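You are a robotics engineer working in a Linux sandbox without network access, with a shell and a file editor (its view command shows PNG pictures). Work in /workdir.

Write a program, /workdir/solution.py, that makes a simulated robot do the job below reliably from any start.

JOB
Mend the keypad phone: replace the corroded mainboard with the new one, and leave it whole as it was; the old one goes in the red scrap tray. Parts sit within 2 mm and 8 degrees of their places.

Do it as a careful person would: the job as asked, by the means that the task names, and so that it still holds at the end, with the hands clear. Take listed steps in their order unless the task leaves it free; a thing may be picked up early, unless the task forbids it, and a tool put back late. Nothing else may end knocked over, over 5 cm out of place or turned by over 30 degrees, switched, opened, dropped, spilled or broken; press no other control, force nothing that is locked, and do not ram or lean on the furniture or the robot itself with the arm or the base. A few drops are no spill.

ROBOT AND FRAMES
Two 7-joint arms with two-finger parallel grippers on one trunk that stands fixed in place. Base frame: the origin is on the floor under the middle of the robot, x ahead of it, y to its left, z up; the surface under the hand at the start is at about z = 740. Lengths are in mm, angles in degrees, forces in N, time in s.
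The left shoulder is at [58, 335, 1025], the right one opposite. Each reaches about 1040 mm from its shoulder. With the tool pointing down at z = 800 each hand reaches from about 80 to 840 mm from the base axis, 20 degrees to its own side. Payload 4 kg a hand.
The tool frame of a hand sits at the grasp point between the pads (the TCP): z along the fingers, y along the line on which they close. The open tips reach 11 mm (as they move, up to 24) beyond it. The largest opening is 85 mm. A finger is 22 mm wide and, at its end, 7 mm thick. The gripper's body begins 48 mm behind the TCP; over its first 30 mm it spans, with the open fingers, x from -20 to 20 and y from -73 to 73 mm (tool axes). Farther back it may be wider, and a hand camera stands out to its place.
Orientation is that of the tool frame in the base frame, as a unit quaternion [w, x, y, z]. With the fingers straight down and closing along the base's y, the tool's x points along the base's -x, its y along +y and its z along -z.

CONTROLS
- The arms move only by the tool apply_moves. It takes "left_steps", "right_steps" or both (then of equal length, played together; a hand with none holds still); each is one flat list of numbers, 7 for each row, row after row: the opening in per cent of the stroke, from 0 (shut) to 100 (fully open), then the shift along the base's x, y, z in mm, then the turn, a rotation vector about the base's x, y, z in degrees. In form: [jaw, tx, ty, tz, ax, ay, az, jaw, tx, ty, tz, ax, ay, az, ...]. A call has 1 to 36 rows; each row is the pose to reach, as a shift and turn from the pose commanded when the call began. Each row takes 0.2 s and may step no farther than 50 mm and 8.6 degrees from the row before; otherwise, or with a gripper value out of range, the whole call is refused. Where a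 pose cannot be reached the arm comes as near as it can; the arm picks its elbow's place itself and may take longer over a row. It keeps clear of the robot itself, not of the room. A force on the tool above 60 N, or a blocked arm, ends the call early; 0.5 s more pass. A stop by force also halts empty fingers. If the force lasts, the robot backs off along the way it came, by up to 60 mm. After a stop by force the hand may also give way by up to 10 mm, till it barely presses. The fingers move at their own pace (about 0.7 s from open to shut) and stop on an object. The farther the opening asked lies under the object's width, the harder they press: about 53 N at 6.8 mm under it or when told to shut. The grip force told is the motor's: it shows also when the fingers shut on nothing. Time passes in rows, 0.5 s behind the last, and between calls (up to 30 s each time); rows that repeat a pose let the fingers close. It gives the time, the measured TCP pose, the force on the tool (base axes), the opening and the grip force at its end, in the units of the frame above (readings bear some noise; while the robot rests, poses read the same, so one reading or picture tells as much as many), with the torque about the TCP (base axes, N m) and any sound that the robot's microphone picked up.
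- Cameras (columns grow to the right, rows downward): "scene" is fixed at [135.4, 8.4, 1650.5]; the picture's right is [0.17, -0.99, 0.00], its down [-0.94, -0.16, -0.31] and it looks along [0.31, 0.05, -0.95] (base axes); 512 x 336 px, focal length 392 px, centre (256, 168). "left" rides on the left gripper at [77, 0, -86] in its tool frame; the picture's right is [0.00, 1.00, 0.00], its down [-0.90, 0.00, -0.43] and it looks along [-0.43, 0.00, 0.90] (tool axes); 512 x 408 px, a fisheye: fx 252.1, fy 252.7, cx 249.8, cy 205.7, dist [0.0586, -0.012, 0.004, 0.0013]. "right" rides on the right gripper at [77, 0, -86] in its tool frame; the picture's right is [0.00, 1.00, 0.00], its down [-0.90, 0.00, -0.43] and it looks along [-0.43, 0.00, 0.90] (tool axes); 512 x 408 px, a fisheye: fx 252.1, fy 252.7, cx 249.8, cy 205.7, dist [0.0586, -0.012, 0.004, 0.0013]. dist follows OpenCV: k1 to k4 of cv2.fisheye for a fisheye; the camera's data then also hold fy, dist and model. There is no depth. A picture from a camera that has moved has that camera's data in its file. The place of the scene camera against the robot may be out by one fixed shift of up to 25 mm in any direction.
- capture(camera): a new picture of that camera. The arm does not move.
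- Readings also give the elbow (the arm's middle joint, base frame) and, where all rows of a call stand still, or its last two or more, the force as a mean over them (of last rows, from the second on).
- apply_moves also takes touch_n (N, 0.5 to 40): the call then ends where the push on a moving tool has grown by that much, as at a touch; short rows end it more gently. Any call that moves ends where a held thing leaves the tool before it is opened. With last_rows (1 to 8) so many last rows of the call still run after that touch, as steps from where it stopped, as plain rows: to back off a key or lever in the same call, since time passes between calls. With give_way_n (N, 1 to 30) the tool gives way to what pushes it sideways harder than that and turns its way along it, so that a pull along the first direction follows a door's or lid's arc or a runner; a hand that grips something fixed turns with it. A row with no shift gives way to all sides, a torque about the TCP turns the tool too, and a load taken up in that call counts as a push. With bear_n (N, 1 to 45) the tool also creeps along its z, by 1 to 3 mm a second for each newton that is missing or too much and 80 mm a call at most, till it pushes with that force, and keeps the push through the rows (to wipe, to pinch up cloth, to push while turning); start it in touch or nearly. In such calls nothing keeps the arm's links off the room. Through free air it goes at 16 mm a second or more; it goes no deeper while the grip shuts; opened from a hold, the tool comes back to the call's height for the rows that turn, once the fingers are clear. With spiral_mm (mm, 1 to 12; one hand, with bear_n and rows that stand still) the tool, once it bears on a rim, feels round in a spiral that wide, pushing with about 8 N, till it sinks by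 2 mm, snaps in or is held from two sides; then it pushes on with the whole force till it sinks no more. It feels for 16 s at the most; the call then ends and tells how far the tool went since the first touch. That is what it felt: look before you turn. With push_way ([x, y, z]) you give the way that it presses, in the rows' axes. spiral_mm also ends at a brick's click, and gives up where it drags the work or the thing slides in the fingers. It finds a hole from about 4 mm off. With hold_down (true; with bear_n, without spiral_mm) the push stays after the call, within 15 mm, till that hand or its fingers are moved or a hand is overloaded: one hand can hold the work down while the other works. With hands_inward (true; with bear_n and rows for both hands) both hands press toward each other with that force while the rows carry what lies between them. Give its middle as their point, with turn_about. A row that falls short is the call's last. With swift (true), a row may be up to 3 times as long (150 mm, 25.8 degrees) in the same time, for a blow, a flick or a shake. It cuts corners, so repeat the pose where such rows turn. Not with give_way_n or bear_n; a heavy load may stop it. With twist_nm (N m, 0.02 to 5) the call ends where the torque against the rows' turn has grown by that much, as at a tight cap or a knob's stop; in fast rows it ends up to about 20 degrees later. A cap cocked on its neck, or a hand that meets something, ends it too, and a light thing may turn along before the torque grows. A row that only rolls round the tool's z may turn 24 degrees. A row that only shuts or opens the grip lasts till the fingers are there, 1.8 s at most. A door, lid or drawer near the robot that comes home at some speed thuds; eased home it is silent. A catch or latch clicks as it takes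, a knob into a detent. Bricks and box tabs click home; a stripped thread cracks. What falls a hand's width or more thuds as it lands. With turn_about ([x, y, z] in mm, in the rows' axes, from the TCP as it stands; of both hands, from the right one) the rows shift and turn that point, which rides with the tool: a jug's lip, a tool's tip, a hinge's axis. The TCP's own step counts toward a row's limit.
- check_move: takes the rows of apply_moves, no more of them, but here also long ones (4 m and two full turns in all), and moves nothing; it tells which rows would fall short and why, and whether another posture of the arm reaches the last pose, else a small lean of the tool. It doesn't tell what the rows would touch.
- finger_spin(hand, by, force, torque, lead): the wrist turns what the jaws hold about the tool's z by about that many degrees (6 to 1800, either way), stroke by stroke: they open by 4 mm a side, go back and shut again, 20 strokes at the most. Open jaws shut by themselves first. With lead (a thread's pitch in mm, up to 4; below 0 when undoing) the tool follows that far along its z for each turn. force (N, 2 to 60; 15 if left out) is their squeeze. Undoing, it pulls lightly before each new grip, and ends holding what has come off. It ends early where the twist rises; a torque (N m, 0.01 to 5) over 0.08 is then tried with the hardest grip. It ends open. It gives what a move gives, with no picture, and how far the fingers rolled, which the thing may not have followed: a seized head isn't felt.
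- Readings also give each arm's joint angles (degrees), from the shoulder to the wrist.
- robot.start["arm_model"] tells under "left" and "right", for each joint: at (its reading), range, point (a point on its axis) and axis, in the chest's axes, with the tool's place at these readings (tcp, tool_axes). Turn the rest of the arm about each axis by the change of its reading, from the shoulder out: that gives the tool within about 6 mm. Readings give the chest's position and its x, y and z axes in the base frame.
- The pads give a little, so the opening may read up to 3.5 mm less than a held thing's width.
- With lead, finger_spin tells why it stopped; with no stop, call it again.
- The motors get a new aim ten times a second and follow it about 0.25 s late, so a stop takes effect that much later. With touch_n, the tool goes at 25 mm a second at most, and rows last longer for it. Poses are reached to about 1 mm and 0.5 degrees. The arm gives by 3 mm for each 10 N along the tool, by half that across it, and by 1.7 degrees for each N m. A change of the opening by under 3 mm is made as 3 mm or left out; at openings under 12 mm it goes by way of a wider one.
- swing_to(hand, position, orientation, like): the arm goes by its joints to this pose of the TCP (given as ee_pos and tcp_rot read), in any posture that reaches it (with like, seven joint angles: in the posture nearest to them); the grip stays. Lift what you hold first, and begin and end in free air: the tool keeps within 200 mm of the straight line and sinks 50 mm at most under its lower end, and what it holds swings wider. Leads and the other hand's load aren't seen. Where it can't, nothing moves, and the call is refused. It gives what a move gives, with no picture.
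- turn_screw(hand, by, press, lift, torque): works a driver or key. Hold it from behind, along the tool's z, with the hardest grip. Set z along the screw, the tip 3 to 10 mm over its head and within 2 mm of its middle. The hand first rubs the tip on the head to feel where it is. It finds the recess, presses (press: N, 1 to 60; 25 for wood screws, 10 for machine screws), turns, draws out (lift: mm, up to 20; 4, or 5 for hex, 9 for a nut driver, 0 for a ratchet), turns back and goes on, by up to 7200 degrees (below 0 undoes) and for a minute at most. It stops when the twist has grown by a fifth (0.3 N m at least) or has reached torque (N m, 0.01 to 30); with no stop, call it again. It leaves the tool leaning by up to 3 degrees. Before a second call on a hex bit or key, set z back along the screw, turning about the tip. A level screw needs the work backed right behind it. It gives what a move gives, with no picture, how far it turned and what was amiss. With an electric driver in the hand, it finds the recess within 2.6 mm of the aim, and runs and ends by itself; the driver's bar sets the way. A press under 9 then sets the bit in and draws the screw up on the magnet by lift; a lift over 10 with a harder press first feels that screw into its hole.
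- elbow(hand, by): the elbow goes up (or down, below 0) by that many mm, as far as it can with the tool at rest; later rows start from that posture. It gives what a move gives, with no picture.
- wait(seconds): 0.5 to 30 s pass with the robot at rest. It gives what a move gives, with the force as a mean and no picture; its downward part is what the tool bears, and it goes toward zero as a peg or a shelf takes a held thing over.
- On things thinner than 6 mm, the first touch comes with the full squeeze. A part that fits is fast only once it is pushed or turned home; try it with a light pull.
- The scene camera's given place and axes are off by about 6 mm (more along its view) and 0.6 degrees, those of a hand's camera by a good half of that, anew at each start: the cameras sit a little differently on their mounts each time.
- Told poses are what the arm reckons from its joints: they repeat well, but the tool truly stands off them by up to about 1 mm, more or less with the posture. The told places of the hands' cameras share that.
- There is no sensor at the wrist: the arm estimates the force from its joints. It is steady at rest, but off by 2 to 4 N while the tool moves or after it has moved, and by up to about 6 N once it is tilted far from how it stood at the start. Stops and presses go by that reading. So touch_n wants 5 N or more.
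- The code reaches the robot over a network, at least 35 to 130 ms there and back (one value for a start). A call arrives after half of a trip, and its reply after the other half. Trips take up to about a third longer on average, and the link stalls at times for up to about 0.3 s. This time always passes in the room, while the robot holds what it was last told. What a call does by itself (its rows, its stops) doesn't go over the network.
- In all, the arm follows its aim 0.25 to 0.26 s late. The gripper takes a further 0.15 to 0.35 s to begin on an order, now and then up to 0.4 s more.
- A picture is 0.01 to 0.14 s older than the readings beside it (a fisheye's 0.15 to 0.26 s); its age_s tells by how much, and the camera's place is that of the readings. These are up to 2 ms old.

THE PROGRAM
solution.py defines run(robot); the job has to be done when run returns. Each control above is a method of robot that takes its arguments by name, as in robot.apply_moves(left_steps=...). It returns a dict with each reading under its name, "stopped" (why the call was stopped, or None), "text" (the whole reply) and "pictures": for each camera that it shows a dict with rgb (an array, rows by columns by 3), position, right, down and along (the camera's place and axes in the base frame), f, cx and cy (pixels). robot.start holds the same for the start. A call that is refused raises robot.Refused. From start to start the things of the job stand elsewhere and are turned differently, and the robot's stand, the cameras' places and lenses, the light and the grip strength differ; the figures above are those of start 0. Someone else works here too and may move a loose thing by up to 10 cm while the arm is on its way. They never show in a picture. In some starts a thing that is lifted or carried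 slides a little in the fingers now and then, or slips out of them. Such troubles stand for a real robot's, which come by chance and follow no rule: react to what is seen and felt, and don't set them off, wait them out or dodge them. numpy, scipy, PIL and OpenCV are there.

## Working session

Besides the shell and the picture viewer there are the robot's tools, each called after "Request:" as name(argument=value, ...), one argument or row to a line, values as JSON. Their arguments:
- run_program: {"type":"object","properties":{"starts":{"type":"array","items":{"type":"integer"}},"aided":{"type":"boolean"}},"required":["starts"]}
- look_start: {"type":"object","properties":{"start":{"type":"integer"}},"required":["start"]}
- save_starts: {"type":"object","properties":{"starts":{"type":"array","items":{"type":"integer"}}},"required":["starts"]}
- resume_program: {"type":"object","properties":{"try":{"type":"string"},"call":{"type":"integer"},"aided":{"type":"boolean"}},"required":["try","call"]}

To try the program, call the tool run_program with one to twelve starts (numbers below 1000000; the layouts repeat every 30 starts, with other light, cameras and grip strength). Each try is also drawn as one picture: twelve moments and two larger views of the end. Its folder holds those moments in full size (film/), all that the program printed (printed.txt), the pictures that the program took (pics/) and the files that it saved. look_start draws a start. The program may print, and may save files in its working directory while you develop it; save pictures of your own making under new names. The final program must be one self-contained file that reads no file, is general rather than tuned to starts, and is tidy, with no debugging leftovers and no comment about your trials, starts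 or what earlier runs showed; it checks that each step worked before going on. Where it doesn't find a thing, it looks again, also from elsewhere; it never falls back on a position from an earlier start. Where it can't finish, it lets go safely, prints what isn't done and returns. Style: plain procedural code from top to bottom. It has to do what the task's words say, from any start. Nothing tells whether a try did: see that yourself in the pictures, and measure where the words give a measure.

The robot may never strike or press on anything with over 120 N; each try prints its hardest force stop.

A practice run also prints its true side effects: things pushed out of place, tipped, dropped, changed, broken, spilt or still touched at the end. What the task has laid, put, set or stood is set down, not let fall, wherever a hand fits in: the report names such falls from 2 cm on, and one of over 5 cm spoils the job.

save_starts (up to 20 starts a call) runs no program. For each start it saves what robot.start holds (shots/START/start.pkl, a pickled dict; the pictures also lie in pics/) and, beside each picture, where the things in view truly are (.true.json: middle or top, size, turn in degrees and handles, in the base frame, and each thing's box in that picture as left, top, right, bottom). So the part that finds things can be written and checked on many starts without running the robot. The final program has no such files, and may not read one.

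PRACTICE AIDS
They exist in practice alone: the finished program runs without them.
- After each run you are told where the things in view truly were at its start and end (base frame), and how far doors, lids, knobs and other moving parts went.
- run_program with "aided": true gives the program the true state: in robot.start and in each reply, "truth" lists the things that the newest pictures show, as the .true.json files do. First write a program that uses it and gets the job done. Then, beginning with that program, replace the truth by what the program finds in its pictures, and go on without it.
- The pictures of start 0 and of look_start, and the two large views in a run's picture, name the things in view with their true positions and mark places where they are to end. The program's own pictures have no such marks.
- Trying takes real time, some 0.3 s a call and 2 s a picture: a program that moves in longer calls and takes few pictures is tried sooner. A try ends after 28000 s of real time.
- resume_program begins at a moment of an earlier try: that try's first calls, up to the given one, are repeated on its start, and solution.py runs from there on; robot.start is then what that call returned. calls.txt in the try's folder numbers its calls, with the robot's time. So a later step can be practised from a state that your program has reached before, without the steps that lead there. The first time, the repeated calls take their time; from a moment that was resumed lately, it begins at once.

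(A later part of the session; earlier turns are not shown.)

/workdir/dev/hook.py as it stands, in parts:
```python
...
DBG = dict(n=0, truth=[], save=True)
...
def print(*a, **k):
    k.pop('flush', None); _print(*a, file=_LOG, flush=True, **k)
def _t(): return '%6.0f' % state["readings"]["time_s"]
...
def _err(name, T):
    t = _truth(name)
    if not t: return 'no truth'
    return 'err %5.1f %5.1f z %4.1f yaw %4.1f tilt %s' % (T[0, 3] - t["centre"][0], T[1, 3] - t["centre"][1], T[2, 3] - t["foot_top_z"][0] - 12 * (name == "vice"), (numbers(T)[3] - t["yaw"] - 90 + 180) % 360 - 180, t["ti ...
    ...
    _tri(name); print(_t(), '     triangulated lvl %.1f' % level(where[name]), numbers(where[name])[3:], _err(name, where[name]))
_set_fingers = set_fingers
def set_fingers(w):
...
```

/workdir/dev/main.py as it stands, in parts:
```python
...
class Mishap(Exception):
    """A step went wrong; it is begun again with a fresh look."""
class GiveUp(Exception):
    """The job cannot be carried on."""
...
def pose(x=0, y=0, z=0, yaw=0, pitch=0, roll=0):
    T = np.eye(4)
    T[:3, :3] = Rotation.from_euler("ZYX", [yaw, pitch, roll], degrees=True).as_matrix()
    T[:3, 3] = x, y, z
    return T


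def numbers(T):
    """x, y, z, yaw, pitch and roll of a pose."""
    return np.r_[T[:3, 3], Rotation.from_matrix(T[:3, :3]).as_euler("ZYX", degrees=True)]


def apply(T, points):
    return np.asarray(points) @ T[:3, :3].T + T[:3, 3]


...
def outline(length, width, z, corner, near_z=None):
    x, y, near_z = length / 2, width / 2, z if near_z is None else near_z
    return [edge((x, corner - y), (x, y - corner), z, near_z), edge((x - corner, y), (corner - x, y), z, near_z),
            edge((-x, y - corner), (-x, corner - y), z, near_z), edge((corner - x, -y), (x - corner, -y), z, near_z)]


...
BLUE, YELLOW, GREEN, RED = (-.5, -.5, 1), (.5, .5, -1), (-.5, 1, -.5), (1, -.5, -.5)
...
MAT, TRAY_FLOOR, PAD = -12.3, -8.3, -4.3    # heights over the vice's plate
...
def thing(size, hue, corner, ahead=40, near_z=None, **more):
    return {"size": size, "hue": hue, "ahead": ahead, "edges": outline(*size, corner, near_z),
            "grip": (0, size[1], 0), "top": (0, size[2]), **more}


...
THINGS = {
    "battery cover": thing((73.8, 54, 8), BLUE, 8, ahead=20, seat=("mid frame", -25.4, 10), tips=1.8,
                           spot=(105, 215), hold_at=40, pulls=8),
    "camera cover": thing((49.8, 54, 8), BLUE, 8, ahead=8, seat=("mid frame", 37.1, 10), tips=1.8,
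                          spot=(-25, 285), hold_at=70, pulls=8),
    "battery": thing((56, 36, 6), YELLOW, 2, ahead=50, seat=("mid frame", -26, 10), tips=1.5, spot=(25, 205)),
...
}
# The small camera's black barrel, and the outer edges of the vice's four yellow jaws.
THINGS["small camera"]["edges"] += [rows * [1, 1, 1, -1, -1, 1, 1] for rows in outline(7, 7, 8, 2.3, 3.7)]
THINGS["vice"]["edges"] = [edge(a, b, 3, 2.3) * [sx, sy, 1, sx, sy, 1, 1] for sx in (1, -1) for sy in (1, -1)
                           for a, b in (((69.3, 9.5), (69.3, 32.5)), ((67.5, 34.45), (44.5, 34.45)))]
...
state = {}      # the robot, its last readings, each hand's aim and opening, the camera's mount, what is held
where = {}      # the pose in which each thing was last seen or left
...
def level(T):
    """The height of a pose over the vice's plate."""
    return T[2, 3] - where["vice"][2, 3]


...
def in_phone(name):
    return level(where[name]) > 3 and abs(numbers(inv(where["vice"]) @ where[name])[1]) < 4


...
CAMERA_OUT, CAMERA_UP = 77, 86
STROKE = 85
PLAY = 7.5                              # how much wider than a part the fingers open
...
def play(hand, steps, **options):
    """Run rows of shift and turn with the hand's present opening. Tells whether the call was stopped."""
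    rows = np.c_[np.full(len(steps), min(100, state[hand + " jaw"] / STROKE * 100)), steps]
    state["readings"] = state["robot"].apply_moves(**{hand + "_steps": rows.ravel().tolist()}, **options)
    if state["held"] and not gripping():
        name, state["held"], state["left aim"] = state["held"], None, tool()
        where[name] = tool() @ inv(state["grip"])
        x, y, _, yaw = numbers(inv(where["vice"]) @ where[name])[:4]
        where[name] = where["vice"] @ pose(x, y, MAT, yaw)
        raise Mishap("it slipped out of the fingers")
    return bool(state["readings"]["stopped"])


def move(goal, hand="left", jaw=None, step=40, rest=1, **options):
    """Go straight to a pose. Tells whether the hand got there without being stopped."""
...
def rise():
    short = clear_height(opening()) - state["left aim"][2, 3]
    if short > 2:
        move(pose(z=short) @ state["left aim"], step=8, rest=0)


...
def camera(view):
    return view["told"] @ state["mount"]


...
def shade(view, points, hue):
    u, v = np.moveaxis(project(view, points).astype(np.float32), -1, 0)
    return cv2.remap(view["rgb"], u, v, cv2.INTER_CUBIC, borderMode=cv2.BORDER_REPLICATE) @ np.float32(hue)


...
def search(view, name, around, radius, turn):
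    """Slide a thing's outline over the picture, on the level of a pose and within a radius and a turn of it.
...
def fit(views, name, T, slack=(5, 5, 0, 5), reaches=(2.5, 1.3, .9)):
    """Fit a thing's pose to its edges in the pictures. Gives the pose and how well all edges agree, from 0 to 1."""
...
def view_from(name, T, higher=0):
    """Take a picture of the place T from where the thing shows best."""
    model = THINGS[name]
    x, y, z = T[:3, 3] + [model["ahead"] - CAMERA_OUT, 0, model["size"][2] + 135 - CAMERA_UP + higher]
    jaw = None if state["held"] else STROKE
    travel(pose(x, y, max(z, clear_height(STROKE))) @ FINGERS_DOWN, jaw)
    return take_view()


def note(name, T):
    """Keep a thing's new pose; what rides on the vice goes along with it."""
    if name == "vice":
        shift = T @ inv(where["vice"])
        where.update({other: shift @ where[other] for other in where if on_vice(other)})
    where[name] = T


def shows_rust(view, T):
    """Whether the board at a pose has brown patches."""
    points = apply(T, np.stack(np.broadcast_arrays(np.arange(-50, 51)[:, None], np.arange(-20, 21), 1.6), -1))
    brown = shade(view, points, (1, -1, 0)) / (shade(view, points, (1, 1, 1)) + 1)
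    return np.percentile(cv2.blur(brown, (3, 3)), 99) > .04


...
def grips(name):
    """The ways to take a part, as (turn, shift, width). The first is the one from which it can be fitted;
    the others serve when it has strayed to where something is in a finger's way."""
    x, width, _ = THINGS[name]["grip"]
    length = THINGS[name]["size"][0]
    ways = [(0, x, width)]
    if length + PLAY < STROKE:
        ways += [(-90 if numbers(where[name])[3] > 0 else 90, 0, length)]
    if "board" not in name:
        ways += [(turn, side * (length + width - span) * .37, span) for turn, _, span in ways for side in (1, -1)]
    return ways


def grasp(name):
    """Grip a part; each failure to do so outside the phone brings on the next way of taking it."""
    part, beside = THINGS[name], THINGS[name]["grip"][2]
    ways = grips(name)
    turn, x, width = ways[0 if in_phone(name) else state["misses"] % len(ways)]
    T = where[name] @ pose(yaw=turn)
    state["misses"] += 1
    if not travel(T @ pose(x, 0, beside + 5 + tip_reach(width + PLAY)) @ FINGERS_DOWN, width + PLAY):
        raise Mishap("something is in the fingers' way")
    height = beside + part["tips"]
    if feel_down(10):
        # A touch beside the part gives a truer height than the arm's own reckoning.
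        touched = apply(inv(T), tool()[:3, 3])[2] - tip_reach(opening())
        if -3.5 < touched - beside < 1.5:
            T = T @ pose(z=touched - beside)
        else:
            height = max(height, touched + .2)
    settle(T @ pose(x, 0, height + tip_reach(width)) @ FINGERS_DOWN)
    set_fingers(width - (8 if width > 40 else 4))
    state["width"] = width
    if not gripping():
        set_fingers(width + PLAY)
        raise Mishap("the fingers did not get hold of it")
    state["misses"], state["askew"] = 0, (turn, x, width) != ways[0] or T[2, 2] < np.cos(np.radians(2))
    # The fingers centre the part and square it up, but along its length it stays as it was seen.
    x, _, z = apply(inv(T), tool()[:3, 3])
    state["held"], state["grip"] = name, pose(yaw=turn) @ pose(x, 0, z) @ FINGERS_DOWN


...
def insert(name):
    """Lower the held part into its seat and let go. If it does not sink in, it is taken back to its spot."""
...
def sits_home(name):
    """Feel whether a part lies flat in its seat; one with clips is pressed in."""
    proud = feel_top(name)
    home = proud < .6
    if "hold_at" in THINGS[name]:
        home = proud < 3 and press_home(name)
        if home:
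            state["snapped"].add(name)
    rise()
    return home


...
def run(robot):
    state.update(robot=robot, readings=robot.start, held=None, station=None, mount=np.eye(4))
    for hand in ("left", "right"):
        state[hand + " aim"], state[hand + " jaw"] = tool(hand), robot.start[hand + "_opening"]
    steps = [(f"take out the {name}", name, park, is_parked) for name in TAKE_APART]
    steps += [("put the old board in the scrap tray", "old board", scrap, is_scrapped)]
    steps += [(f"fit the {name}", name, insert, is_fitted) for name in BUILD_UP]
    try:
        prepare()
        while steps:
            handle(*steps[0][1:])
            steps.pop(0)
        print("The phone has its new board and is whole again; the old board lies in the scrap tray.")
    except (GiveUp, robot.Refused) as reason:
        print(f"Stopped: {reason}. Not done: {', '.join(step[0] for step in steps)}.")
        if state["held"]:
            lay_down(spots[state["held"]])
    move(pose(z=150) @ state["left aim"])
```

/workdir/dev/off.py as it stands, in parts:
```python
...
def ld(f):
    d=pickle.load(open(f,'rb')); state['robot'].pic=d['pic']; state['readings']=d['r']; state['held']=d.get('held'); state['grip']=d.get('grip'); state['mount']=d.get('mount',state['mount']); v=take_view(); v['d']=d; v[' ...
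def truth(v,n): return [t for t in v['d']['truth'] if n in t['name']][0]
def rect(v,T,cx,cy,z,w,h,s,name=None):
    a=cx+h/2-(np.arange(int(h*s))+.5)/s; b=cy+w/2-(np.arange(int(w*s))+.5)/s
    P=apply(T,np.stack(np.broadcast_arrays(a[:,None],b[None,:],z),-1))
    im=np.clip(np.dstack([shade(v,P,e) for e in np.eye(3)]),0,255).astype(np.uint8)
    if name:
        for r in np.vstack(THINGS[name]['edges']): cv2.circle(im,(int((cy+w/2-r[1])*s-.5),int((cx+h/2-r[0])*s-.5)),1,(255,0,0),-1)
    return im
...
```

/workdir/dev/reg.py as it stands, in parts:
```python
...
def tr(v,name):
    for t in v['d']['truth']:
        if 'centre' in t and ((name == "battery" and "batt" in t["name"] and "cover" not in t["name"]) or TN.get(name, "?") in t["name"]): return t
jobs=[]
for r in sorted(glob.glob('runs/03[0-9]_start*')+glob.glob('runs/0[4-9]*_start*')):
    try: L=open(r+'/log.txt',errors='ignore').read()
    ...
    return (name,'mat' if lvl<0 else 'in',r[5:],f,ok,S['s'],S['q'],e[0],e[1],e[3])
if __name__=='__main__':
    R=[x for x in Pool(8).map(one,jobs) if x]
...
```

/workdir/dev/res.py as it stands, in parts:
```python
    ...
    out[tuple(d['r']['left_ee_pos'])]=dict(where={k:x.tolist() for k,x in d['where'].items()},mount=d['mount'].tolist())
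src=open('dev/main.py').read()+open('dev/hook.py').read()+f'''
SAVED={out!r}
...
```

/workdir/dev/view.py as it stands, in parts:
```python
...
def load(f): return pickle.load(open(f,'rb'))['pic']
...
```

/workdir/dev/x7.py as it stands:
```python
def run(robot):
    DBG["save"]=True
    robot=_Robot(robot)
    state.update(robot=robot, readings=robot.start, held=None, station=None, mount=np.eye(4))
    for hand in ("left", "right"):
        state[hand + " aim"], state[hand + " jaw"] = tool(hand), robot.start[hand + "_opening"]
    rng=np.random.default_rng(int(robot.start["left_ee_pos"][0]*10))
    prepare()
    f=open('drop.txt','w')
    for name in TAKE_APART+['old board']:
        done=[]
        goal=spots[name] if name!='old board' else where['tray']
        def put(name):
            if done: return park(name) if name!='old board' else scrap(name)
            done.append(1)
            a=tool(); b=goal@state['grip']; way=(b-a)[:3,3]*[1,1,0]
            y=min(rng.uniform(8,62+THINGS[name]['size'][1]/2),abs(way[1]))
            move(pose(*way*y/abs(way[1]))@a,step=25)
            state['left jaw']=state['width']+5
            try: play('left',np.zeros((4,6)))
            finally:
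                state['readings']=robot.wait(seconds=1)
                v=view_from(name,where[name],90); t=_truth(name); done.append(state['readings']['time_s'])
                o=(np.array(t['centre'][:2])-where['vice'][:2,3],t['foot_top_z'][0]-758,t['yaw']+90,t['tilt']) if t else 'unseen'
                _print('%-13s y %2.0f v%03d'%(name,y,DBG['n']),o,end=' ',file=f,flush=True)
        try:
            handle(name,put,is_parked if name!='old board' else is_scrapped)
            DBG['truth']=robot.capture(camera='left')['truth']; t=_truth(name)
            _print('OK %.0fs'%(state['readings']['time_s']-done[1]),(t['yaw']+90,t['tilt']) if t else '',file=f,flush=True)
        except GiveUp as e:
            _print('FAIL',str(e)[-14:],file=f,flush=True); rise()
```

View /tmp/r.png

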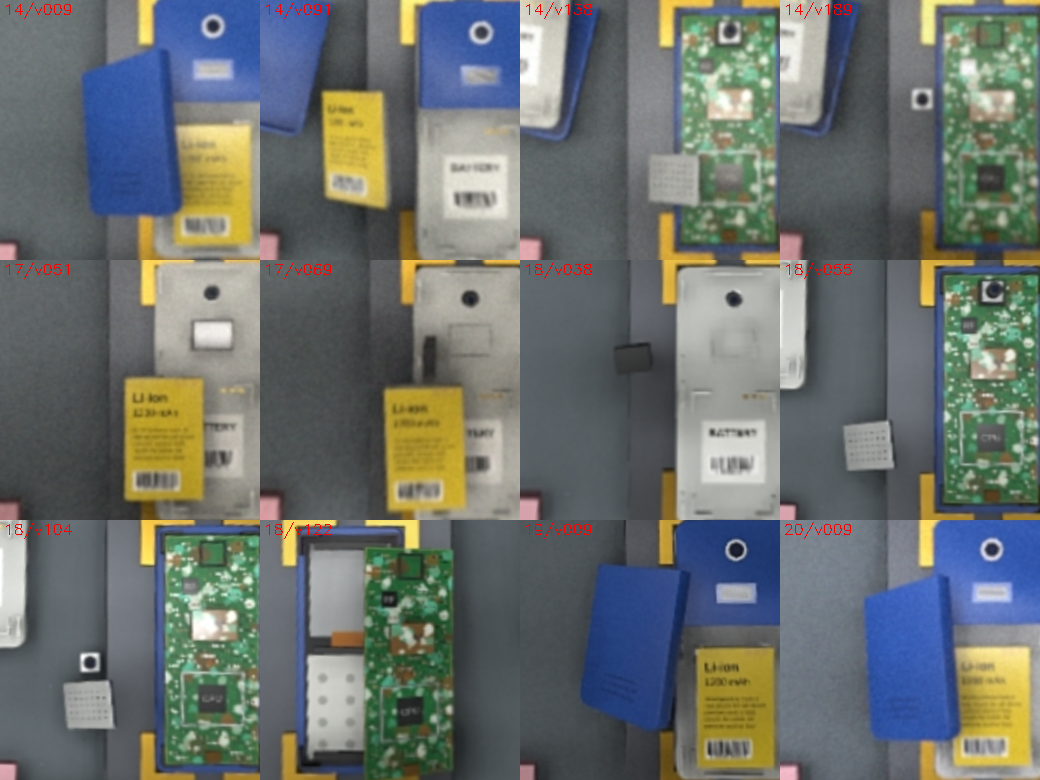

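```bash
cd /workdir; cp dev/main.py dev/main_v3.py; python - <<'E'
s=open('dev/main.py').read()
def rep(a,b):
    global s
    assert s.count(a)==1,(s.count(a),a)
    s=s.replace(a,b)
rep('''    x, y, z = T[:3, 3] + [model["ahead"] - CAMERA_OUT, 0, model["size"][2] + 135 - CAMERA_UP + higher]
''','''    x, y, z = apply(T, (0, 0, model["size"][2] + 135 + higher)) + [model["ahead"] - CAMERA_OUT, 0, -CAMERA_UP]
''')
a=s.index('def shows_rust'); b=s.index('# ---',a)
s=s[:a]+'''def has_right_face(name, view, T):
    """Tell a thing from others of its outline: only the old board has brown patches, and the green board shows
    through the fence in which the lid sits."""
    length, width, top = THINGS[name]["size"]
    grid = np.meshgrid(np.arange(4 - length / 2, length / 2 - 4), np.arange(3 - width / 2, width / 2 - 3), top)
    points = apply(T, np.concatenate(grid, -1))
    brightness = shade(view, points, (1, 1, 1)) + 1
    if "board" in name:
        brown = cv2.blur(shade(view, points, (1, -1, 0)) / brightness, (3, 3))
        return (np.percentile(brown, 99) > .04) == (name == "old board")
    return name != "shield lid" or np.percentile(shade(view, points, GREEN) / brightness, 80) < .05


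def look(name, around):
    """Look closely at one place. Tells whether the thing lies there."""
    view = view_from(name, around)
    score, rough = search(view, name, around, 6 if level(around) > 1 else 15, 15)[0]
    T, quality = fit([view], name, rough)
    found = score > THINGS[name].get("least", .4) and quality > (.2 if score > .85 and name == "shield lid" else .55)
    if found and has_right_face(name, view, T):
        note(name, T)
        return True
    return False


def examine(name, rough, eye):
    """Look from two sides at what may be a strayed part, to tell how high it lies and whether it leans on
    something. eye is the place from which it was spotted. Tells whether it is the part."""
    views = [view_from(name, rough @ pose(0, side)) for side in (-25, 25)]
    ray = rough[:3, 3] - eye
    guesses = [pose(*ray * (height - level(rough)) / ray[2]) @ rough for height in np.arange(MAT - 4, 26, 4)]
    T, quality = max((fit(views, name, guess, (5, 5, 4, 5, 10, 10), (4, 2.5, 1.3, .9)) for guess in guesses),
                     key=lambda result: result[1])
    flat, flat_quality = fit(views, name, pose(*numbers(T)[:4]), (5, 5, 2, 5))
    if flat_quality > quality - .12 and T[2, 2] > .96:
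        T, quality = flat, flat_quality
    score = search(views[0], name, T, 3, 0)[0][0]
    if quality < .45 or score < THINGS[name].get("least", .5) or not has_right_face(name, views[0], T):
        return False
    where[name] = T
    return True


def covers(name, T):
    """Whether a place lies within the outline of a thing."""
    return (np.abs(apply(inv(where[name]), T[:3, 3]))[:2] < np.array(THINGS[name]["size"][:2]) / 2).all()


def sightings(name, view, place):
    """The likeliest poses of a thing around a place: flat on the mat, on a pad, on the vice or the phone, or
    leaning on the vice's side."""
    is_part = "seat" in THINGS[name]
    found = []
    for height in [MAT, PAD, 0, 9, 16, 23] if is_part else [level(place)]:
        found += search(view, name, pose(z=height - level(place)) @ place, 120, 45 if name == "small camera" else 70)
    x, y = numbers(inv(where["vice"]) @ place)[:2]
    if is_part:
        found = [(score, T) for score, T in found if (level(T) > -1) == covers("vice", T)]
        for roll in (14, 23, 32, 42) if abs(y) < 130 else ():
            slope = where["vice"] @ pose(x, np.sign(y) * 48, roll=-np.sign(y) * roll)
            found += [(score, T) for score, T in search(view, name, slope, 50, 25) if MAT < level(T) < 24]
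    best = []
    for score, T in sorted(found, key=lambda candidate: -candidate[0]):
        if score > .45 and sum(norm((T - other)[:2, 3]) < 15 for other in best) < 2:
            best.append(T)
    return best[:4]


def locate(name):
    """Measure a thing where it is expected; if it is not there, search the surroundings from several places."""
    if in_phone(name):
        locate("vice")
    if name not in state["astray"] and look(name, where[name]):
        return
    print(f"Searching for the {name}.")
    for x, y in ((0, 0), (0, 80), (0, -80), (-70, 0), (60, 0), (0, 160), (0, -160)):
        place = pose(x, y) @ pose(*numbers(where[name])[:4])
        place[0, 3] = min(place[0, 3], where["vice"][0, 3] + 130)
        view = view_from(name, place, 0 if state["held"] else 70)
        for T in sightings(name, view, place):
            if examine(name, T, camera(view)[:3, 3]) if "seat" in THINGS[name] else look(name, T):
                return
    raise GiveUp(f"the {name} was not found")


'''+s[b:]
rep('''        raise Mishap("it slipped''','''        state["astray"].add(name)
        raise Mishap("it slipped''')
rep('''    length = THINGS[name]["size"][0]
    ways = [(0, x, width)]
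    if length + PLAY < STROKE:
        ways += [(-90 if numbers(where[name])[3] > 0 else 90, 0, length)]
    if "board" not in name:
        ways += [(turn, side * (length + width - span) * .37, span) for turn, _, span in ways for side in (1, -1)]
''','''    length = THINGS[name]["size"][0]
    yaw, _, roll = numbers(where[name])[3:]
    ways = [(0, x, width)]
    if length + PLAY < STROKE:
        # The camera goes to the uphill side of a leaning part.
        ways += [(np.copysign(90, roll if abs(roll) > 10 else -yaw), 0, length)]
    if "board" not in name:
        ways += [(turn, side * max(8, (length + width - span) * .35), span)
                 for turn, _, span in ways[::-1] for side in (1, -1)]
''')
rep('''    state["misses"] += 1
''','''    state["misses"] += 1
    if not in_phone(name):
        state["astray"].add(name)
''')
rep('''    state["misses"], state["askew"] = 0,''','''    state["astray"].discard(name)
    state["misses"], state["askew"] = 0,''')
rep('''    home = proud < .6
''','''    home = -1.2 < proud < .6
''')
rep('''held=None, station=None, mount=np.eye(4))''','''held=None, station=None, mount=np.eye(4), astray=set())''')
open('dev/main.py','w').write(s)
h=open('dev/hook.py').read()
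a=h.index('_tri = '); b=h.index('_set_fingers = ')
h=h[:a]+'''_examine = examine
def examine(name, rough, eye):
    ok = _examine(name, rough, eye); T = where[name] if ok else DBG["T"]
    pickle.dump((name, rough, eye), open('e%03d.pkl' % DBG["n"], 'wb'))
    print(_t(), 'v%03d examine' % DBG["n"], name, ok, 's %.2f qflat %.2f lvl %.1f' % (DBG["score"], DBG["q"], level(T)), numbers(T)[3:], _err(name, T)); return ok
'''+h[b:]
open('dev/hook.py','w').write(h)
for f in ('dev/x7.py','dev/res.py'):
    t=open(f).read().replace('held=None, station','held=None, astray=set(), station'); open(f,'w').write(t)
E
cat > /tmp/a.py <<'E'
import sys,time; sys.path.insert(0,'dev')
from off import *
import reg
for f,name in [('14/v009','battery cover'),('17/v009','battery cover'),('19/v009','battery cover'),('20/v009','battery cover'),('14/v091','battery'),('14/v126','mid frame'),('14/v138','shield lid'),('14/v189','small camera'),('17/v051','battery'),('18/v055','shield lid'),('18/v104','small camera'),('18/v122','old board'),('18/v019','camera cover')]:
    v=ld('runs/040_start'+f+'.pkl'); where.clear(); where.update(v['d']['where']); t=reg.tr(v,name); t0=time.time()
    B=sightings(name,v,where[name])
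    print(f,name,t['tilt'],'%.1fs'%(time.time()-t0),' | '.join('%.0f %.0f l%.0f r%.0f f%d'%(*(apply(T,(0,0,THINGS[name]['size'][2]/2))[:2]-t['centre'][:2]),level(T),numbers(T)[5],has_right_face(name,v,T)) for T in B))
E
python /tmp/a.py; OMP_NUM_THREADS=1 sed -i "s/+glob.glob('runs\/0\[4-9\]\*_start\*')//" dev/reg.py; OMP_NUM_THREADS=1 python dev/reg.py "shield lid" "old board" "new board" ringer "small camera" "mid frame"
```

```text
14/v009 battery cover 43 6.4s 1 -2 l7 r-32 f1 | 2 -2 l10 r-42 f1 | 55 -39 l9 r0 f1 | 44 -39 l12 r-14 f1
17/v009 battery cover 42 6.1s -2 -2 l4 r-32 f1 | -2 -0 l5 r-42 f1 | 52 -46 l9 r0 f1 | 52 -45 l16 r0 f1
19/v009 battery cover 42 5.1s -0 -2 l1 r-32 f1 | -0 -1 l1 r-42 f1 | 20 -47 l23 r0 f1
20/v009 battery cover 43 5.4s 1 -2 l7 r-32 f1 | 1 -0 l9 r-42 f1 | 33 -40 l9 r0 f1 | 56 -41 l0 r0 f1
14/v091 battery 32 5.2s 0 -0 l-5 r-32 f1 | 0 0 l-4 r-23 f1
14/v126 mid frame 16 3.7s 2 2 l-12 r0 f1 | 2 2 l-4 r0 f1 | -51 -1 l-12 r0 f1 | -51 -1 l-4 r0 f1
14/v138 shield lid 31 1.9s 0 -0 l13 r-32 f1 | 0 -0 l20 r-42 f1 | 42 -11 l0 r0 f0 | 40 -10 l22 r-32 f0
14/v189 small camera 0 1.7s -0 -0 l0 r0 f1 | 1 -0 l9 r0 f1 | 29 -14 l23 r0 f1 | -20 -33 l0 r0 f1
17/v051 battery 0 4.3s -1 -0 l16 r0 f1 | -3 -0 l9 r0 f1
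18/v055 shield lid 31 1.9s 2 -0 l-5 r-23 f1 | 2 0 l-7 r-32 f1 | 62 61 l-4 r0 f1 | 49 -48 l0 r0 f0
18/v104 small camera 0 1.6s 1 -0 l-12 r0 f1 | 2 -2 l-3 r-14 f1 | -31 -62 l9 r0 f1 | -32 -65 l0 r0 f1
18/v122 old board 20 4.3s 60 -87 l-4 r0 f0 | 1 -0 l8 r23 f1 | 1 -0 l4 r14 f1 | 66 -90 l-12 r0 f0
18/v019 camera cover 14 4.2s 1 0 l-4 r0 f1 | 1 -0 l-3 r-14 f1
mid frame      in  n  44 ok  44 s 0.92/0.98 q 0.73/0.94 ex -1.3..0.9 ey -1.8..2.0 yaw 0.9
mid frame      mat n  52 ok  52 s 0.95/0.99 q 1.00/1.00 ex -1.0..1.3 ey -1.5..2.1 yaw 1.1
new board      in  n  39 ok  39 s 0.64/0.66 q 0.93/1.00 ex -1.1..1.6 ey -1.3..2.0 yaw 1.0
new board      mat n  13 ok  13 s 0.79/0.86 q 0.86/0.86 ex -0.3..0.9 ey -1.4..1.8 yaw 0.6
old board      in  n  14 ok  14 s 0.85/0.88 q 0.93/1.00 ex -0.8..1.2 ey -1.6..1.1 yaw 0.9
old board      mat n  12 ok  12 s 0.95/0.97 q 1.00/1.00 ex -0.9..1.1 ey -1.0..1.8 yaw 0.9
ringer         in  n  29 ok  29 s 0.92/0.95 q 0.71/1.00 ex -1.1..1.3 ey -1.4..1.5 yaw 4.0
ringer         mat n  33 ok  33 s 0.84/0.93 q 1.00/1.00 ex -1.1..1.3 ey -1.9..1.5 yaw 1.3
shield lid     in  n  34 ok  34 s 0.79/0.92 q 0.32/0.94 ex -1.3..0.8 ey -1.4..2.1 yaw 1.5
shield lid     mat n  33 ok  33 s 0.91/0.99 q 1.00/1.00 ex -0.8..1.7 ey -1.5..2.1 yaw 1.1
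small camera   in  n  29 ok  29 s 0.84/0.94 q 1.00/1.00 ex -1.3..0.9 ey -1.4..2.1 yaw 1.3
small camera   mat n  29 ok  29 s 0.78/0.91 q 1.00/1.00 ex -0.8..1.4 ey -1.5..1.7 yaw 1.2
('shield lid', 'in', '038_start0', 'v062', True) [ 0.95  0.32 -0.73 -0.48 -0.34]
('shield lid', 'in', '038_start10', 'v027', True) [0.95 0.94 0.53 2.1  0.79]
('shield lid', 'mat', '038_start10', 'v029', True) [0.99 1.   0.44 1.93 0.94]
('new board', 'in', '038_start10', 'v048', True) [0.93 1.   0.39 1.92 0.71]
('new board', 'in', '038_start10', 'v051', True) [0.66 1.   0.15 1.97 0.74]
('small camera', 'in', '038_start10', 'v053', True) [0.95 1.   0.03 2.12 1.26]
('shield lid', 'mat', '038_start10', 'v054', True) [0.97 1.   0.58 2.11 0.9 ]
('shield lid', 'in', '038_start10', 'v064', True) [0.96 1.   0.05 2.13 0.42]
('shield lid', 'in', '038_start10', 'v070', True) [0.89 1.   0.08 1.99 0.46]
('mid frame', 'mat', '038_start10', 'v071', True) [0.98 1.   0.3  2.13 1.07]
('mid frame', 'in', '038_start10', 'v074', True) [0.96 0.91 0.1  2.02 0.9 ]
('shield lid', 'in', '038_start11', 'v036', True) [0.81 0.6  0.71 0.6  1.53]
('shield lid', 'mat', '038_start13', 'v049', True) [ 0.99  1.    1.67  0.26 -0.76]
('shield lid', 'in', '038_start13', 'v053', True) [ 0.98  0.66  0.43 -1.39 -1.03]
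```

```bash
cd /workdir; python - <<'E'
t=open('dev/x7.py').read()
t=t.replace("            move(pose(*way*y","            if name=='ringer': y=rng.uniform(38,70)\n            move(pose(*way*y")
t=t.replace("flush=True); rise()","flush=True); rise(); break")
t=t.replace("int(robot.start[\"left_ee_pos\"][0]*10)","int(robot.start[\"left_ee_pos\"][0]*10+robot.start['pictures']['left']['rgb'].sum()%1000)")
open('dev/x7.py','w').write(t)
E
cat dev/main.py dev/hook.py dev/x7.py > solution.py; python -c "import solution"; rm -f log.txt
```

```text
(no output)
```

Request:
run_program(
  starts=[21,23,24,28],
  aided=true,
)

```text
start 21: the program ran to its end; ended at 169 s after 114 calls; force stops 0; side effects: kp vice was pushed out of place; picture: runs/041_start21/film.png
truly, at the start (base frame, mm): new mainboard middle [435.0, -50.0, 756.0], turned -90.0 degrees; front shell middle [380.0, 65.0, 763.0], turned -90.0 degrees; mid frame middle [380.0, 65.0, 769.0], turned -90.0 degrees; battery cover middle [355.0, 65.0, 777.0], turned -90.0 degrees; camera cover middle [417.0, 65.0, 777.0], turned -90.0 degrees; red scrap tray top [335.0, -170.0, 750.0], turned -90.0 degrees; scrap tray middle [335.0, -170.0, 755.0], turned -90.0 degrees; keypad phone leaflet middle [695.0, 26.0, 873.0], turned -78.0 degrees; phone vice middle [380.0, 65.0, 754.0], turned -90.0 degrees; grey work board middle [380.0, 65.0, 747.0], turned -90.0 degrees
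truly, at the end (base frame, mm): new mainboard middle [435.0, -50.0, 756.0], turned -90.0 degrees; slim battery middle [431.0, 279.0, 780.0], turned -90.0 degrees; mid frame middle [457.0, 279.0, 773.0], turned -90.0 degrees; battery cover middle [484.0, 280.0, 791.0], turned 90.0 degrees; camera cover middle [494.0, 278.0, 782.0], turned -91.0 degrees; red scrap tray top [335.0, -170.0, 750.0], turned -90.0 degrees; scrap tray middle [335.0, -170.0, 755.0], turned -90.0 degrees; grey work board middle [380.0, 65.0, 747.0], turned -90.0 degrees; keypad phone leaflet middle [695.0, 26.0, 873.0], turned -78.0 degrees

start 23: the program ran to its end; ended at 444 s after 286 calls; force stops 0; side effects: none; picture: runs/041_start23/film.png
truly, at the start (base frame, mm): new mainboard middle [435.0, 0.0, 756.0], turned -90.0 degrees; front shell middle [380.0, 115.0, 763.0], turned -90.0 degrees; mid frame middle [380.0, 115.0, 769.0], turned -90.0 degrees; battery cover middle [355.0, 115.0, 777.0], turned -90.0 degrees; camera cover middle [417.0, 115.0, 777.0], turned -90.0 degrees; red scrap tray top [335.0, -120.0, 750.0], turned -90.0 degrees; scrap tray middle [335.0, -120.0, 755.0], turned -90.0 degrees; phone vice middle [380.0, 115.0, 754.0], turned -90.0 degrees; keypad phone leaflet middle [690.0, 83.0, 873.0], turned -94.0 degrees; grey work board middle [380.0, 115.0, 747.0], turned -90.0 degrees
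truly, at the end (base frame, mm): new mainboard middle [435.0, 1.0, 756.0], turned -90.0 degrees; small camera middle [427.0, 117.0, 771.0], turned -89.0 degrees; slim battery middle [405.0, 320.0, 749.0], turned -90.0 degrees; ringer middle [393.0, 158.0, 761.0], turned -105.0 degrees; front shell middle [380.0, 116.0, 763.0], turned -89.0 degrees; mid frame middle [380.0, 116.0, 769.0], turned -89.0 degrees; battery cover middle [486.0, 330.0, 750.0], turned -90.0 degrees; camera cover middle [355.0, 399.0, 750.0], turned -90.0 degrees; red scrap tray top [335.0, -120.0, 750.0], turned -90.0 degrees; phone vice middle [380.0, 116.0, 754.0], turned -89.0 degrees; grey work board middle [380.0, 116.0, 747.0], turned -90.0 degrees; scrap tray middle [335.0, -120.0, 755.0], turned -90.0 degrees; keypad phone leaflet middle [690.0, 83.0, 873.0], turned -94.0 degrees

start 24: the program ran to its end; ended at 1124 s after 783 calls; force stops 0; side effects: none; picture: runs/041_start24/film.png
truly, at the start (base frame, mm): new mainboard middle [435.0, -50.0, 756.0], turned -90.0 degrees; front shell middle [380.0, 65.0, 763.0], turned -90.0 degrees; mid frame middle [380.0, 65.0, 769.0], turned -90.0 degrees; battery cover middle [355.0, 65.0, 777.0], turned -90.0 degrees; camera cover middle [417.0, 65.0, 777.0], turned -90.0 degrees; red scrap tray top [335.0, -170.0, 750.0], turned -90.0 degrees; scrap tray middle [335.0, -170.0, 755.0], turned -90.0 degrees; keypad phone leaflet middle [673.0, -16.0, 873.0], turned -91.0 degrees; phone vice middle [380.0, 65.0, 754.0], turned -90.0 degrees; grey work board middle [380.0, 65.0, 747.0], turned -90.0 degrees
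truly, at the end (base frame, mm): new mainboard middle [435.0, -49.0, 756.0], turned -90.0 degrees; small camera middle [428.0, 67.0, 771.0], turned -89.0 degrees; slim battery middle [405.0, 270.0, 749.0], turned -90.0 degrees; ringer middle [388.0, 131.0, 749.0], turned -95.0 degrees; front shell middle [381.0, 67.0, 763.0], turned -89.0 degrees; mid frame middle [381.0, 67.0, 769.0], turned -89.0 degrees; battery cover middle [485.0, 279.0, 750.0], turned -90.0 degrees; camera cover middle [355.0, 350.0, 750.0], turned -89.0 degrees; red scrap tray top [336.0, -169.0, 750.0], turned -90.0 degrees; phone vice middle [381.0, 67.0, 754.0], turned -89.0 degrees; grey work board middle [380.0, 66.0, 747.0], turned -90.0 degrees; scrap tray middle [336.0, -169.0, 755.0], turned -90.0 degrees; keypad phone leaflet middle [673.0, -16.0, 873.0], turned -91.0 degrees

start 28: the program ran to its end; ended at 936 s after 608 calls; force stops 0; side effects: none; picture: runs/041_start28/film.png
truly, at the start (base frame, mm): new mainboard middle [435.0, 0.0, 756.0], turned -90.0 degrees; front shell middle [380.0, 115.0, 763.0], turned -90.0 degrees; mid frame middle [380.0, 115.0, 769.0], turned -90.0 degrees; battery cover middle [355.0, 115.0, 777.0], turned -90.0 degrees; camera cover middle [417.0, 115.0, 777.0], turned -90.0 degrees; red scrap tray top [335.0, -120.0, 750.0], turned -90.0 degrees; keypad phone leaflet middle [682.0, 209.0, 873.0], turned -85.0 degrees; scrap tray middle [335.0, -120.0, 755.0], turned -90.0 degrees; phone vice middle [380.0, 115.0, 754.0], turned -90.0 degrees; grey work board middle [380.0, 115.0, 747.0], turned -90.0 degrees
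truly, at the end (base frame, mm): new mainboard middle [435.0, 1.0, 756.0], turned -90.0 degrees; small camera middle [428.0, 117.0, 771.0], turned -89.0 degrees; slim battery middle [404.0, 320.0, 749.0], turned -90.0 degrees; ringer middle [388.0, 181.0, 749.0], turned -95.0 degrees; front shell middle [381.0, 116.0, 763.0], turned -89.0 degrees; mid frame middle [381.0, 116.0, 769.0], turned -89.0 degrees; battery cover middle [485.0, 331.0, 750.0], turned -90.0 degrees; camera cover middle [355.0, 400.0, 750.0], turned -90.0 degrees; red scrap tray top [335.0, -120.0, 750.0], turned -90.0 degrees; phone vice middle [381.0, 116.0, 754.0], turned -89.0 degrees; grey work board middle [380.0, 116.0, 747.0], turned -90.0 degrees; keypad phone leaflet middle [682.0, 209.0, 873.0], turned -85.0 degrees; scrap tray middle [335.0, -120.0, 755.0], turned -90.0 degrees
```

```bash
cd /workdir; for d in runs/041_*; do echo == $d; sed 's/array//; s/[][()]//g; s/\.0//g; s/  */ /g' $d/drop.txt; done
```

```text
== runs/041_start21
battery cover y 41 v009 3.8, 63.1, -12, 183, 90 OK 77s 180, 175
FAIL was not found
== runs/041_start23
battery cover y 50 v009 9.5, 56. , -12, 1, 18 OK 60s 0, 0
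camera cover y 75 v020 22.4, 75.3, -12, 0, 15 OK 39s 0, 0
battery y 51 v028 -13.2, 50.3, 0, -1, 0 OK 58s 0, 0
ringer y 41 v039 13.1, 42.6, 0, -15, 0 FAIL was not found
== runs/041_start24
battery cover y 53 v009 9.6, 56.8, -12, 3, 18 OK 62s 0, 0
camera cover y 32 v020 30. , 46.7, -12, 12, 33 OK 37s 1, 0
battery y 39 v028 -15.7, 58.9, -12, 1, 32 OK 56s 0, 0
ringer y 63 v039 6.5, 65.2, -12, -4, 0 FAIL t to its place
== runs/041_start28
battery cover y 89 v009 29.8, 90.4, -12, 0, 0 OK 63s 0, 0
camera cover y 75 v020 21.7, 75.6, -12, 4, 13 OK 38s 0, 0
battery y 28 v028 -17.2, 32.5, 0, 1, 41 OK 67s 0, 0
ringer y 65 v039 8.1, 65.1, -12, -5, 0 FAIL t to its place
```

```bash
cd /workdir; grep -a "examine\|The \|picked" runs/041_start21/log.txt | sed 's/  */ /g' | cut -c1-150 | head -9; for s in 23 24; do echo; grep -a "ringer" runs/041_start$s/log.txt | grep -a "examine\|The " | sed 's/  */ /g' | cut -c1-130 | head -8; done
cat > /tmp/a.py <<'E'
import sys; sys.path.insert(0,'dev')
from off import *
ims=[]
for f in ['21/v009','21/v011','23/v041','23/v042','24/v041','24/v042']:
    v=ld('runs/041_start'+f+'.pkl'); V=v['d']['where']['vice']
    im=rect(v,V,0,45,3,110,110,3)
    cv2.putText(im,f,(3,14),0,.5,(255,0,0),1); ims.append(im)
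im=np.vstack([np.hstack(ims[i:i+3]) for i in (0,3)])
cv2.imwrite('/tmp/r.png',im[...,::-1])
E
python /tmp/a.py
```

```text
<-3N 0.1 z37.8><-6N 0.2 z37.8>{pop}<-0N 0.1 z41.1> 58 picked battery cover touch nan grip [ 0.3 0. 22.8] tips 2.4 op 54.0 g 49.9 q 1.00
The battery cover: it slipped out of the fingers.
 76 v012 examine battery cover False s 0.58 qflat 0.25 lvl 13.8 [0.6 0. 0. ] err 21.5 -61.9 z 25.4 yaw 177.6 tilt 90
 82 v014 examine battery cover True s 0.55 qflat 0.25 lvl 11.1 [ 1.2 -9.5 -2.3] err 22.8 -62.5 z 22.7 yaw 178.2 tilt 90
{pop} 100 picked battery cover touch nan grip [-0.6 0. 21.9] tips 1.5 op 54.5 g 49.6 q 1.00
 119 v019 examine battery cover True s 0.98 qflat 1.00 lvl -12.6 [-5.2 0. 0. ] err -0.6 0.0 z -1.0 yaw 179.8 tilt 180
 135 picked battery cover touch 0.6 grip [-0.1 0. 22.2] tips 1.7 op 54.0 g 45.3 q 1.00

The ringer: it slipped out of the fingers.
 316 v042 examine ringer False s 0.59 qflat 0.54 lvl -1.5 [-14.6 0. 0. ] err -0.8 -1.7 z -1.9 yaw 0.4 tilt 0
 322 v044 examine ringer False s 0.36 qflat 0.54 lvl -1.3 [-14.6 0. 0. ] err -0.4 -1.6 z -1.6 yaw 0.4 tilt 0
 331 v047 examine ringer False s 0.44 qflat 0.54 lvl 11.4 [0.7 0. 0. ] err 14.1 -42.5 z 11.0 yaw 15.7 tilt 0
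 338 v049 examine ringer False s 0.21 qflat 0.13 lvl 3.8 [68.8 0. 0. ] err -3.3 -14.7 z 3.5 yaw 83.8 tilt 0
 342 v051 examine ringer False s 0.43 qflat 0.54 lvl -1.7 [-15.3 0. 0. ] err -0.9 -1.7 z -2.1 yaw -0.3 tilt 0
 348 v053 examine ringer False s 0.67 qflat 1.00 lvl 13.9 [-0.6 0. 0. ] err 15.3 -41.5 z 13.6 yaw 14.4 tilt 0
 362 v056 examine ringer False s 0.26 qflat 0.28 lvl 10.7 [0.7 0. 0. ] err 23.2 -151.8 z 10.4 yaw 15.7 tilt 0

The ringer: it slipped out of the fingers.
 309 v042 examine ringer True s 0.73 qflat 1.00 lvl 10.5 [1.6 0. 0. ] err 20.7 -65.4 z 22.0 yaw 5.6 tilt 0
The ringer: the fingers did not get hold of it.
 332 v047 examine ringer False s 0.59 qflat 0.65 lvl -5.4 [-0.1 0. 0. ] err 4.6 -3.9 z 6.1 yaw 3.9 tilt 0
 342 v049 examine ringer False s 0.28 qflat 0.21 lvl 2.0 [0.7 0. 0. ] err 25.1 -171.2 z 13.5 yaw 4.7 tilt 0
 347 v051 examine ringer False s 0.46 qflat 0.52 lvl -6.7 [-1.3 0. 0. ] err 95.9 -184.5 z 4.8 yaw 2.7 tilt 0
 352 v053 examine ringer False s 0.42 qflat 0.44 lvl -7.5 [1. 0. 0.] err 93.8 -179.5 z 4.0 yaw 5.0 tilt 0
 361 v056 examine ringer True s 0.72 qflat 0.91 lvl 10.1 [0.6 0. 0. ] err 20.3 -65.5 z 21.6 yaw 4.6 tilt 0
```

View /tmp/r.png

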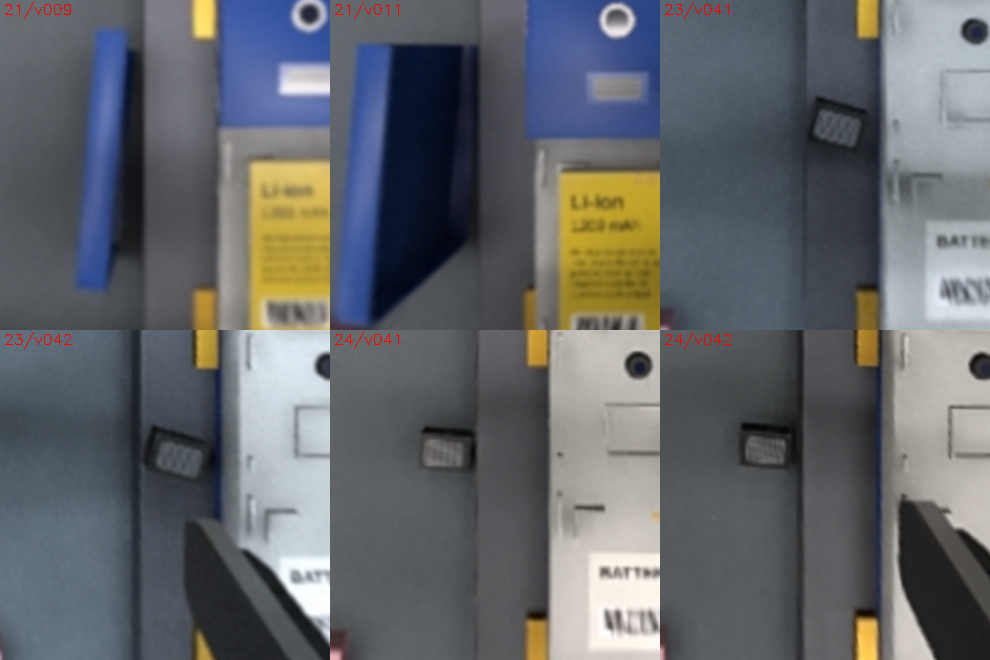

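```bash
cd /workdir; grep -ah "examine" runs/041_*/log.txt | grep -av ringer | sed 's/  */ /g; s/.*examine//' | cut -c1-120 | head -14
cat > /tmp/a.py <<'E'
import sys; sys.path.insert(0,'dev')
from off import *
import reg
P=[]
for f in ['037_start2/v021','037_start2/v061','037_start2/v019','037_start26/v021','037_start0/v021','038_start13/v019','038_start13/v021']:
    v=ld('runs/'+f+'.pkl'); t=truth(v,'ringer')
    T=pose(t['centre'][0],t['centre'][1],t['foot_top_z'][0],t['yaw']+90)
    T,q=fit([v],'ringer',T)
    s=np.arange(-9,9,.05); o=[]
    for ax in (0,1):
        pts=np.zeros((len(s),9,3)); pts[...,ax]=s[:,None]; pts[...,1-ax]=np.linspace(-3,3,9); pts[...,2]=5.5
        p=shade(v,apply(T,pts),(.33,.33,.33)).mean(1); d=np.gradient(cv2.blur(p[:,None],(1,9))[:,0]); lim=(6,8.3)[ax]
        m=(s>-lim)&(s<-3); n=(s<lim)&(s>3)
        o+=[s[m][d[m].argmax()],s[n][d[n].argmin()]]
    print(f,np.array(o))
E
python /tmp/a.py
```

```text
 battery cover False s 0.58 qflat 0.25 lvl 13.8 [0.6 0. 0. ] err 21.5 -61.9 z 25.4 yaw 177.6 tilt 90
 battery cover True s 0.55 qflat 0.25 lvl 11.1 [ 1.2 -9.5 -2.3] err 22.8 -62.5 z 22.7 yaw 178.2 tilt 90
 battery cover True s 0.98 qflat 1.00 lvl -12.6 [-5.2 0. 0. ] err -0.6 0.0 z -1.0 yaw 179.8 tilt 180
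 battery cover True s 0.99 qflat 0.13 lvl -2.3 [ 0.3 2.8 -17.1] err -1.0 -2.7 z 9.4 yaw -0.7 tilt 18
 battery cover True s 0.99 qflat 0.23 lvl -2.5 [ 0.2 3. -17. ] err -1.1 -2.7 z 9.2 yaw -0.8 tilt 18
 camera cover True s 0.99 qflat 0.21 lvl -5.7 [ 0.2 -0.2 -15. ] err -0.9 -1.9 z 6.0 yaw 0.2 tilt 15
 battery True s 0.99 qflat 1.00 lvl -0.9 [-1. 0. 0.] err -0.9 -0.9 z -1.2 yaw -0.0 tilt 0
 battery True s 0.99 qflat 1.00 lvl -0.8 [-1. 0. 0.] err -0.9 -0.8 z -1.1 yaw 0.0 tilt 0
 battery cover True s 0.99 qflat 0.25 lvl -2.7 [ 1.7 3. -18.1] err 0.8 -2.2 z 8.8 yaw -1.3 tilt 18
 battery cover True s 0.99 qflat 0.19 lvl -3.1 [ 1.7 2.9 -17.9] err 0.8 -2.4 z 8.4 yaw -1.3 tilt 18
 camera cover True s 0.98 qflat 0.10 lvl 1.2 [ 11.8 -0.4 -29.5] err 2.0 -3.9 z 12.7 yaw -0.2 tilt 33
 battery True s 0.99 qflat 0.28 lvl -3.6 [ 1.1 -0.1 -34.1] err 1.7 -3.4 z 7.9 yaw 0.1 tilt 32
 battery True s 0.99 qflat 0.31 lvl -4.0 [ 0.8 0. -32.9] err 1.4 -3.2 z 7.5 yaw -0.2 tilt 32
 battery cover True s 0.99 qflat 1.00 lvl -11.9 [0.2 0. 0. ] err -0.5 -0.5 z -0.7 yaw 0.2 tilt 0
037_start2/v021 [-4.4  4.4 -7.2  7.1]
037_start2/v061 [-4.55  4.8  -7.15  7.05]
037_start2/v019 [-3.75  5.05 -7.05  6.85]
037_start26/v021 [-4.7  4.2 -6.8  7. ]
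037_start0/v021 [-4.65  5.   -7.3   7.3 ]
038_start13/v019 [-4.65  4.   -7.2   6.95]
038_start13/v021 [-4.25  4.7  -6.75  6.8 ]
```

```bash
cd /workdir; python - <<'E'
s=open('dev/main.py').read()
def rep(a,b):
    global s
    assert s.count(a)==1,(s.count(a),a)
    s=s.replace(a,b)
rep('''# The small camera's black barrel, and the outer edges of the vice's four yellow jaws.
THINGS["small camera"]["edges"] += [rows * [1, 1, 1, -1, -1, 1, 1] for rows in outline(7, 7, 8, 2.3, 3.7)]
''','''# The small camera's black barrel, the ringer's pale grille, and the outer edges of the vice's four yellow jaws.
THINGS["small camera"]["edges"] += [rows * [1, 1, 1, -1, -1, 1, 1] for rows in outline(7, 7, 8, 2.3, 3.7)]
THINGS["ringer"]["edges"] += [rows * [1, 1, 1, -1, -1, 1, 1] for rows in outline(9, 14, 5.5, 1.5)]
''')
rep('''THINGS[name].get("least", .5)''','''THINGS[name].get("least", .75)''')
open('dev/main.py','w').write(s)
E
cat > dev/exa.py <<'E'
import sys,time,re; sys.path.insert(0,'dev')
from off import *
import reg
def replay(run,n):
    name,rough,eye=pickle.load(open(f'{run}/e{n:03d}.pkl','rb'))
    vs=[ld(f'{run}/v{k:03d}.pkl') for k in (n-1,n)]; where.clear(); where.update(vs[0]['d']['where']); t=reg.tr(vs[0],name)
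    it=iter(vs); main.view_from=lambda *a:next(it); S={'q':[]}
    def se(*a): o=search(*a); S['s']=o[0][0]; S['T']=a[2]; return o
    def fi(*a): o=fit(*a); S['q'].append(o[1]); return o
    main.search,main.fit=se,fi
    ok=examine(name,rough,eye); T=S['T']
    return '%s %d %s %s s%.2f q%.2f/%.2f l%.1f %s'%(run[9:],n,name,ok,S['s'],max(S['q'][:-1]),S['q'][-1],level(T),numbers(T)[3:].round())+(' e%s z%.1f t%d'%((apply(T,(0,0,THINGS[name]['size'][2]/2))[:2]-t['centre'][:2]).round(1),T[2,3]-t['foot_top_z'][0],t['tilt']) if t else '')
if __name__=='__main__':
    for a in sys.argv[1:]:
        r,ns=a.split(':')
        for n in ns.split(','): print(replay('runs/'+r,int(n)))
E
python dev/exa.py 041_start23:42,44,47,51,53 041_start24:42,47,56 041_start28:42,44;  OMP_NUM_THREADS=1 python dev/reg.py ringer
cat > /tmp/a.py <<'E'
import sys,time; sys.path.insert(0,'dev')
from off import *
import reg
for f,name in [('23/v040','ringer'),('24/v040','ringer'),('28/v040','ringer')]:
    v=ld('runs/041_start'+f+'.pkl'); where.clear(); where.update(v['d']['where']); t=reg.tr(v,name); t0=time.time()
    B=sightings(name,v,where[name])
    print(f,name,t['tilt'],' | '.join('%.0f %.0f l%.0f r%.0f'%(*(apply(T,(0,0,THINGS[name]['size'][2]/2))[:2]-t['centre'][:2]),level(T),numbers(T)[5]) for T in B))
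E
python /tmp/a.py
```

```text
start23 42 ringer True s0.69 q0.70/0.70 l-0.5 [-15.   0.   0.] e[-0.3 -1.4] z-0.9 t0
start23 44 ringer True s0.82 q0.70/0.70 l-0.7 [-16.   0.   0.] e[-0.2 -1.4] z-1.0 t0
start23 47 ringer False s0.32 q0.29/0.28 l11.1 [0. 0. 0.] e[ 13.8 -42.7] z10.8 t0
start23 51 ringer True s0.72 q0.70/0.70 l-0.1 [-16.   0.   0.] e[-0.  -1.4] z-0.4 t0
start23 53 ringer False s0.33 q0.30/0.30 l14.9 [0. 0. 0.] e[ 15.7 -41.5] z14.6 t0
start24 42 ringer False s0.38 q0.31/0.31 l10.9 [2. 0. 0.] e[ 20.8 -65.3] z22.4 t0
start24 47 ringer False s0.66 q0.63/0.63 l-13.9 [-5.  0.  0.] e[ 0.2 -1.3] z-2.4 t0
start24 56 ringer False s0.40 q0.57/0.28 l12.4 [-19.  46. -46.] e[ 20.9 -65.3] z23.9 t0
start28 42 ringer False s0.58 q0.68/0.48 l-16.6 [  3.   3. -19.] e[-2.6 -1.7] z-5.4 t0
start28 44 ringer True s0.70 q0.54/0.54 l-12.2 [-5.  0.  0.] e[-0.1 -0.9] z-1.0 t0
ringer         in  n  29 ok  29 s 0.86/0.93 q 0.87/1.00 ex -0.8..1.4 ey -1.5..1.5 yaw 2.1
ringer         mat n  33 ok  33 s 0.88/0.93 q 1.00/1.00 ex -1.1..1.3 ey -1.8..1.5 yaw 1.4
23/v040 ringer 0 0 -2 l2 r-14 | -2 -1 l-4 r0
24/v040 ringer 0 1 -2 l-12 r0 | 4 -3 l-4 r0
28/v040 ringer 0 3 -0 l-4 r0 | 3 -1 l-4 r-14
```

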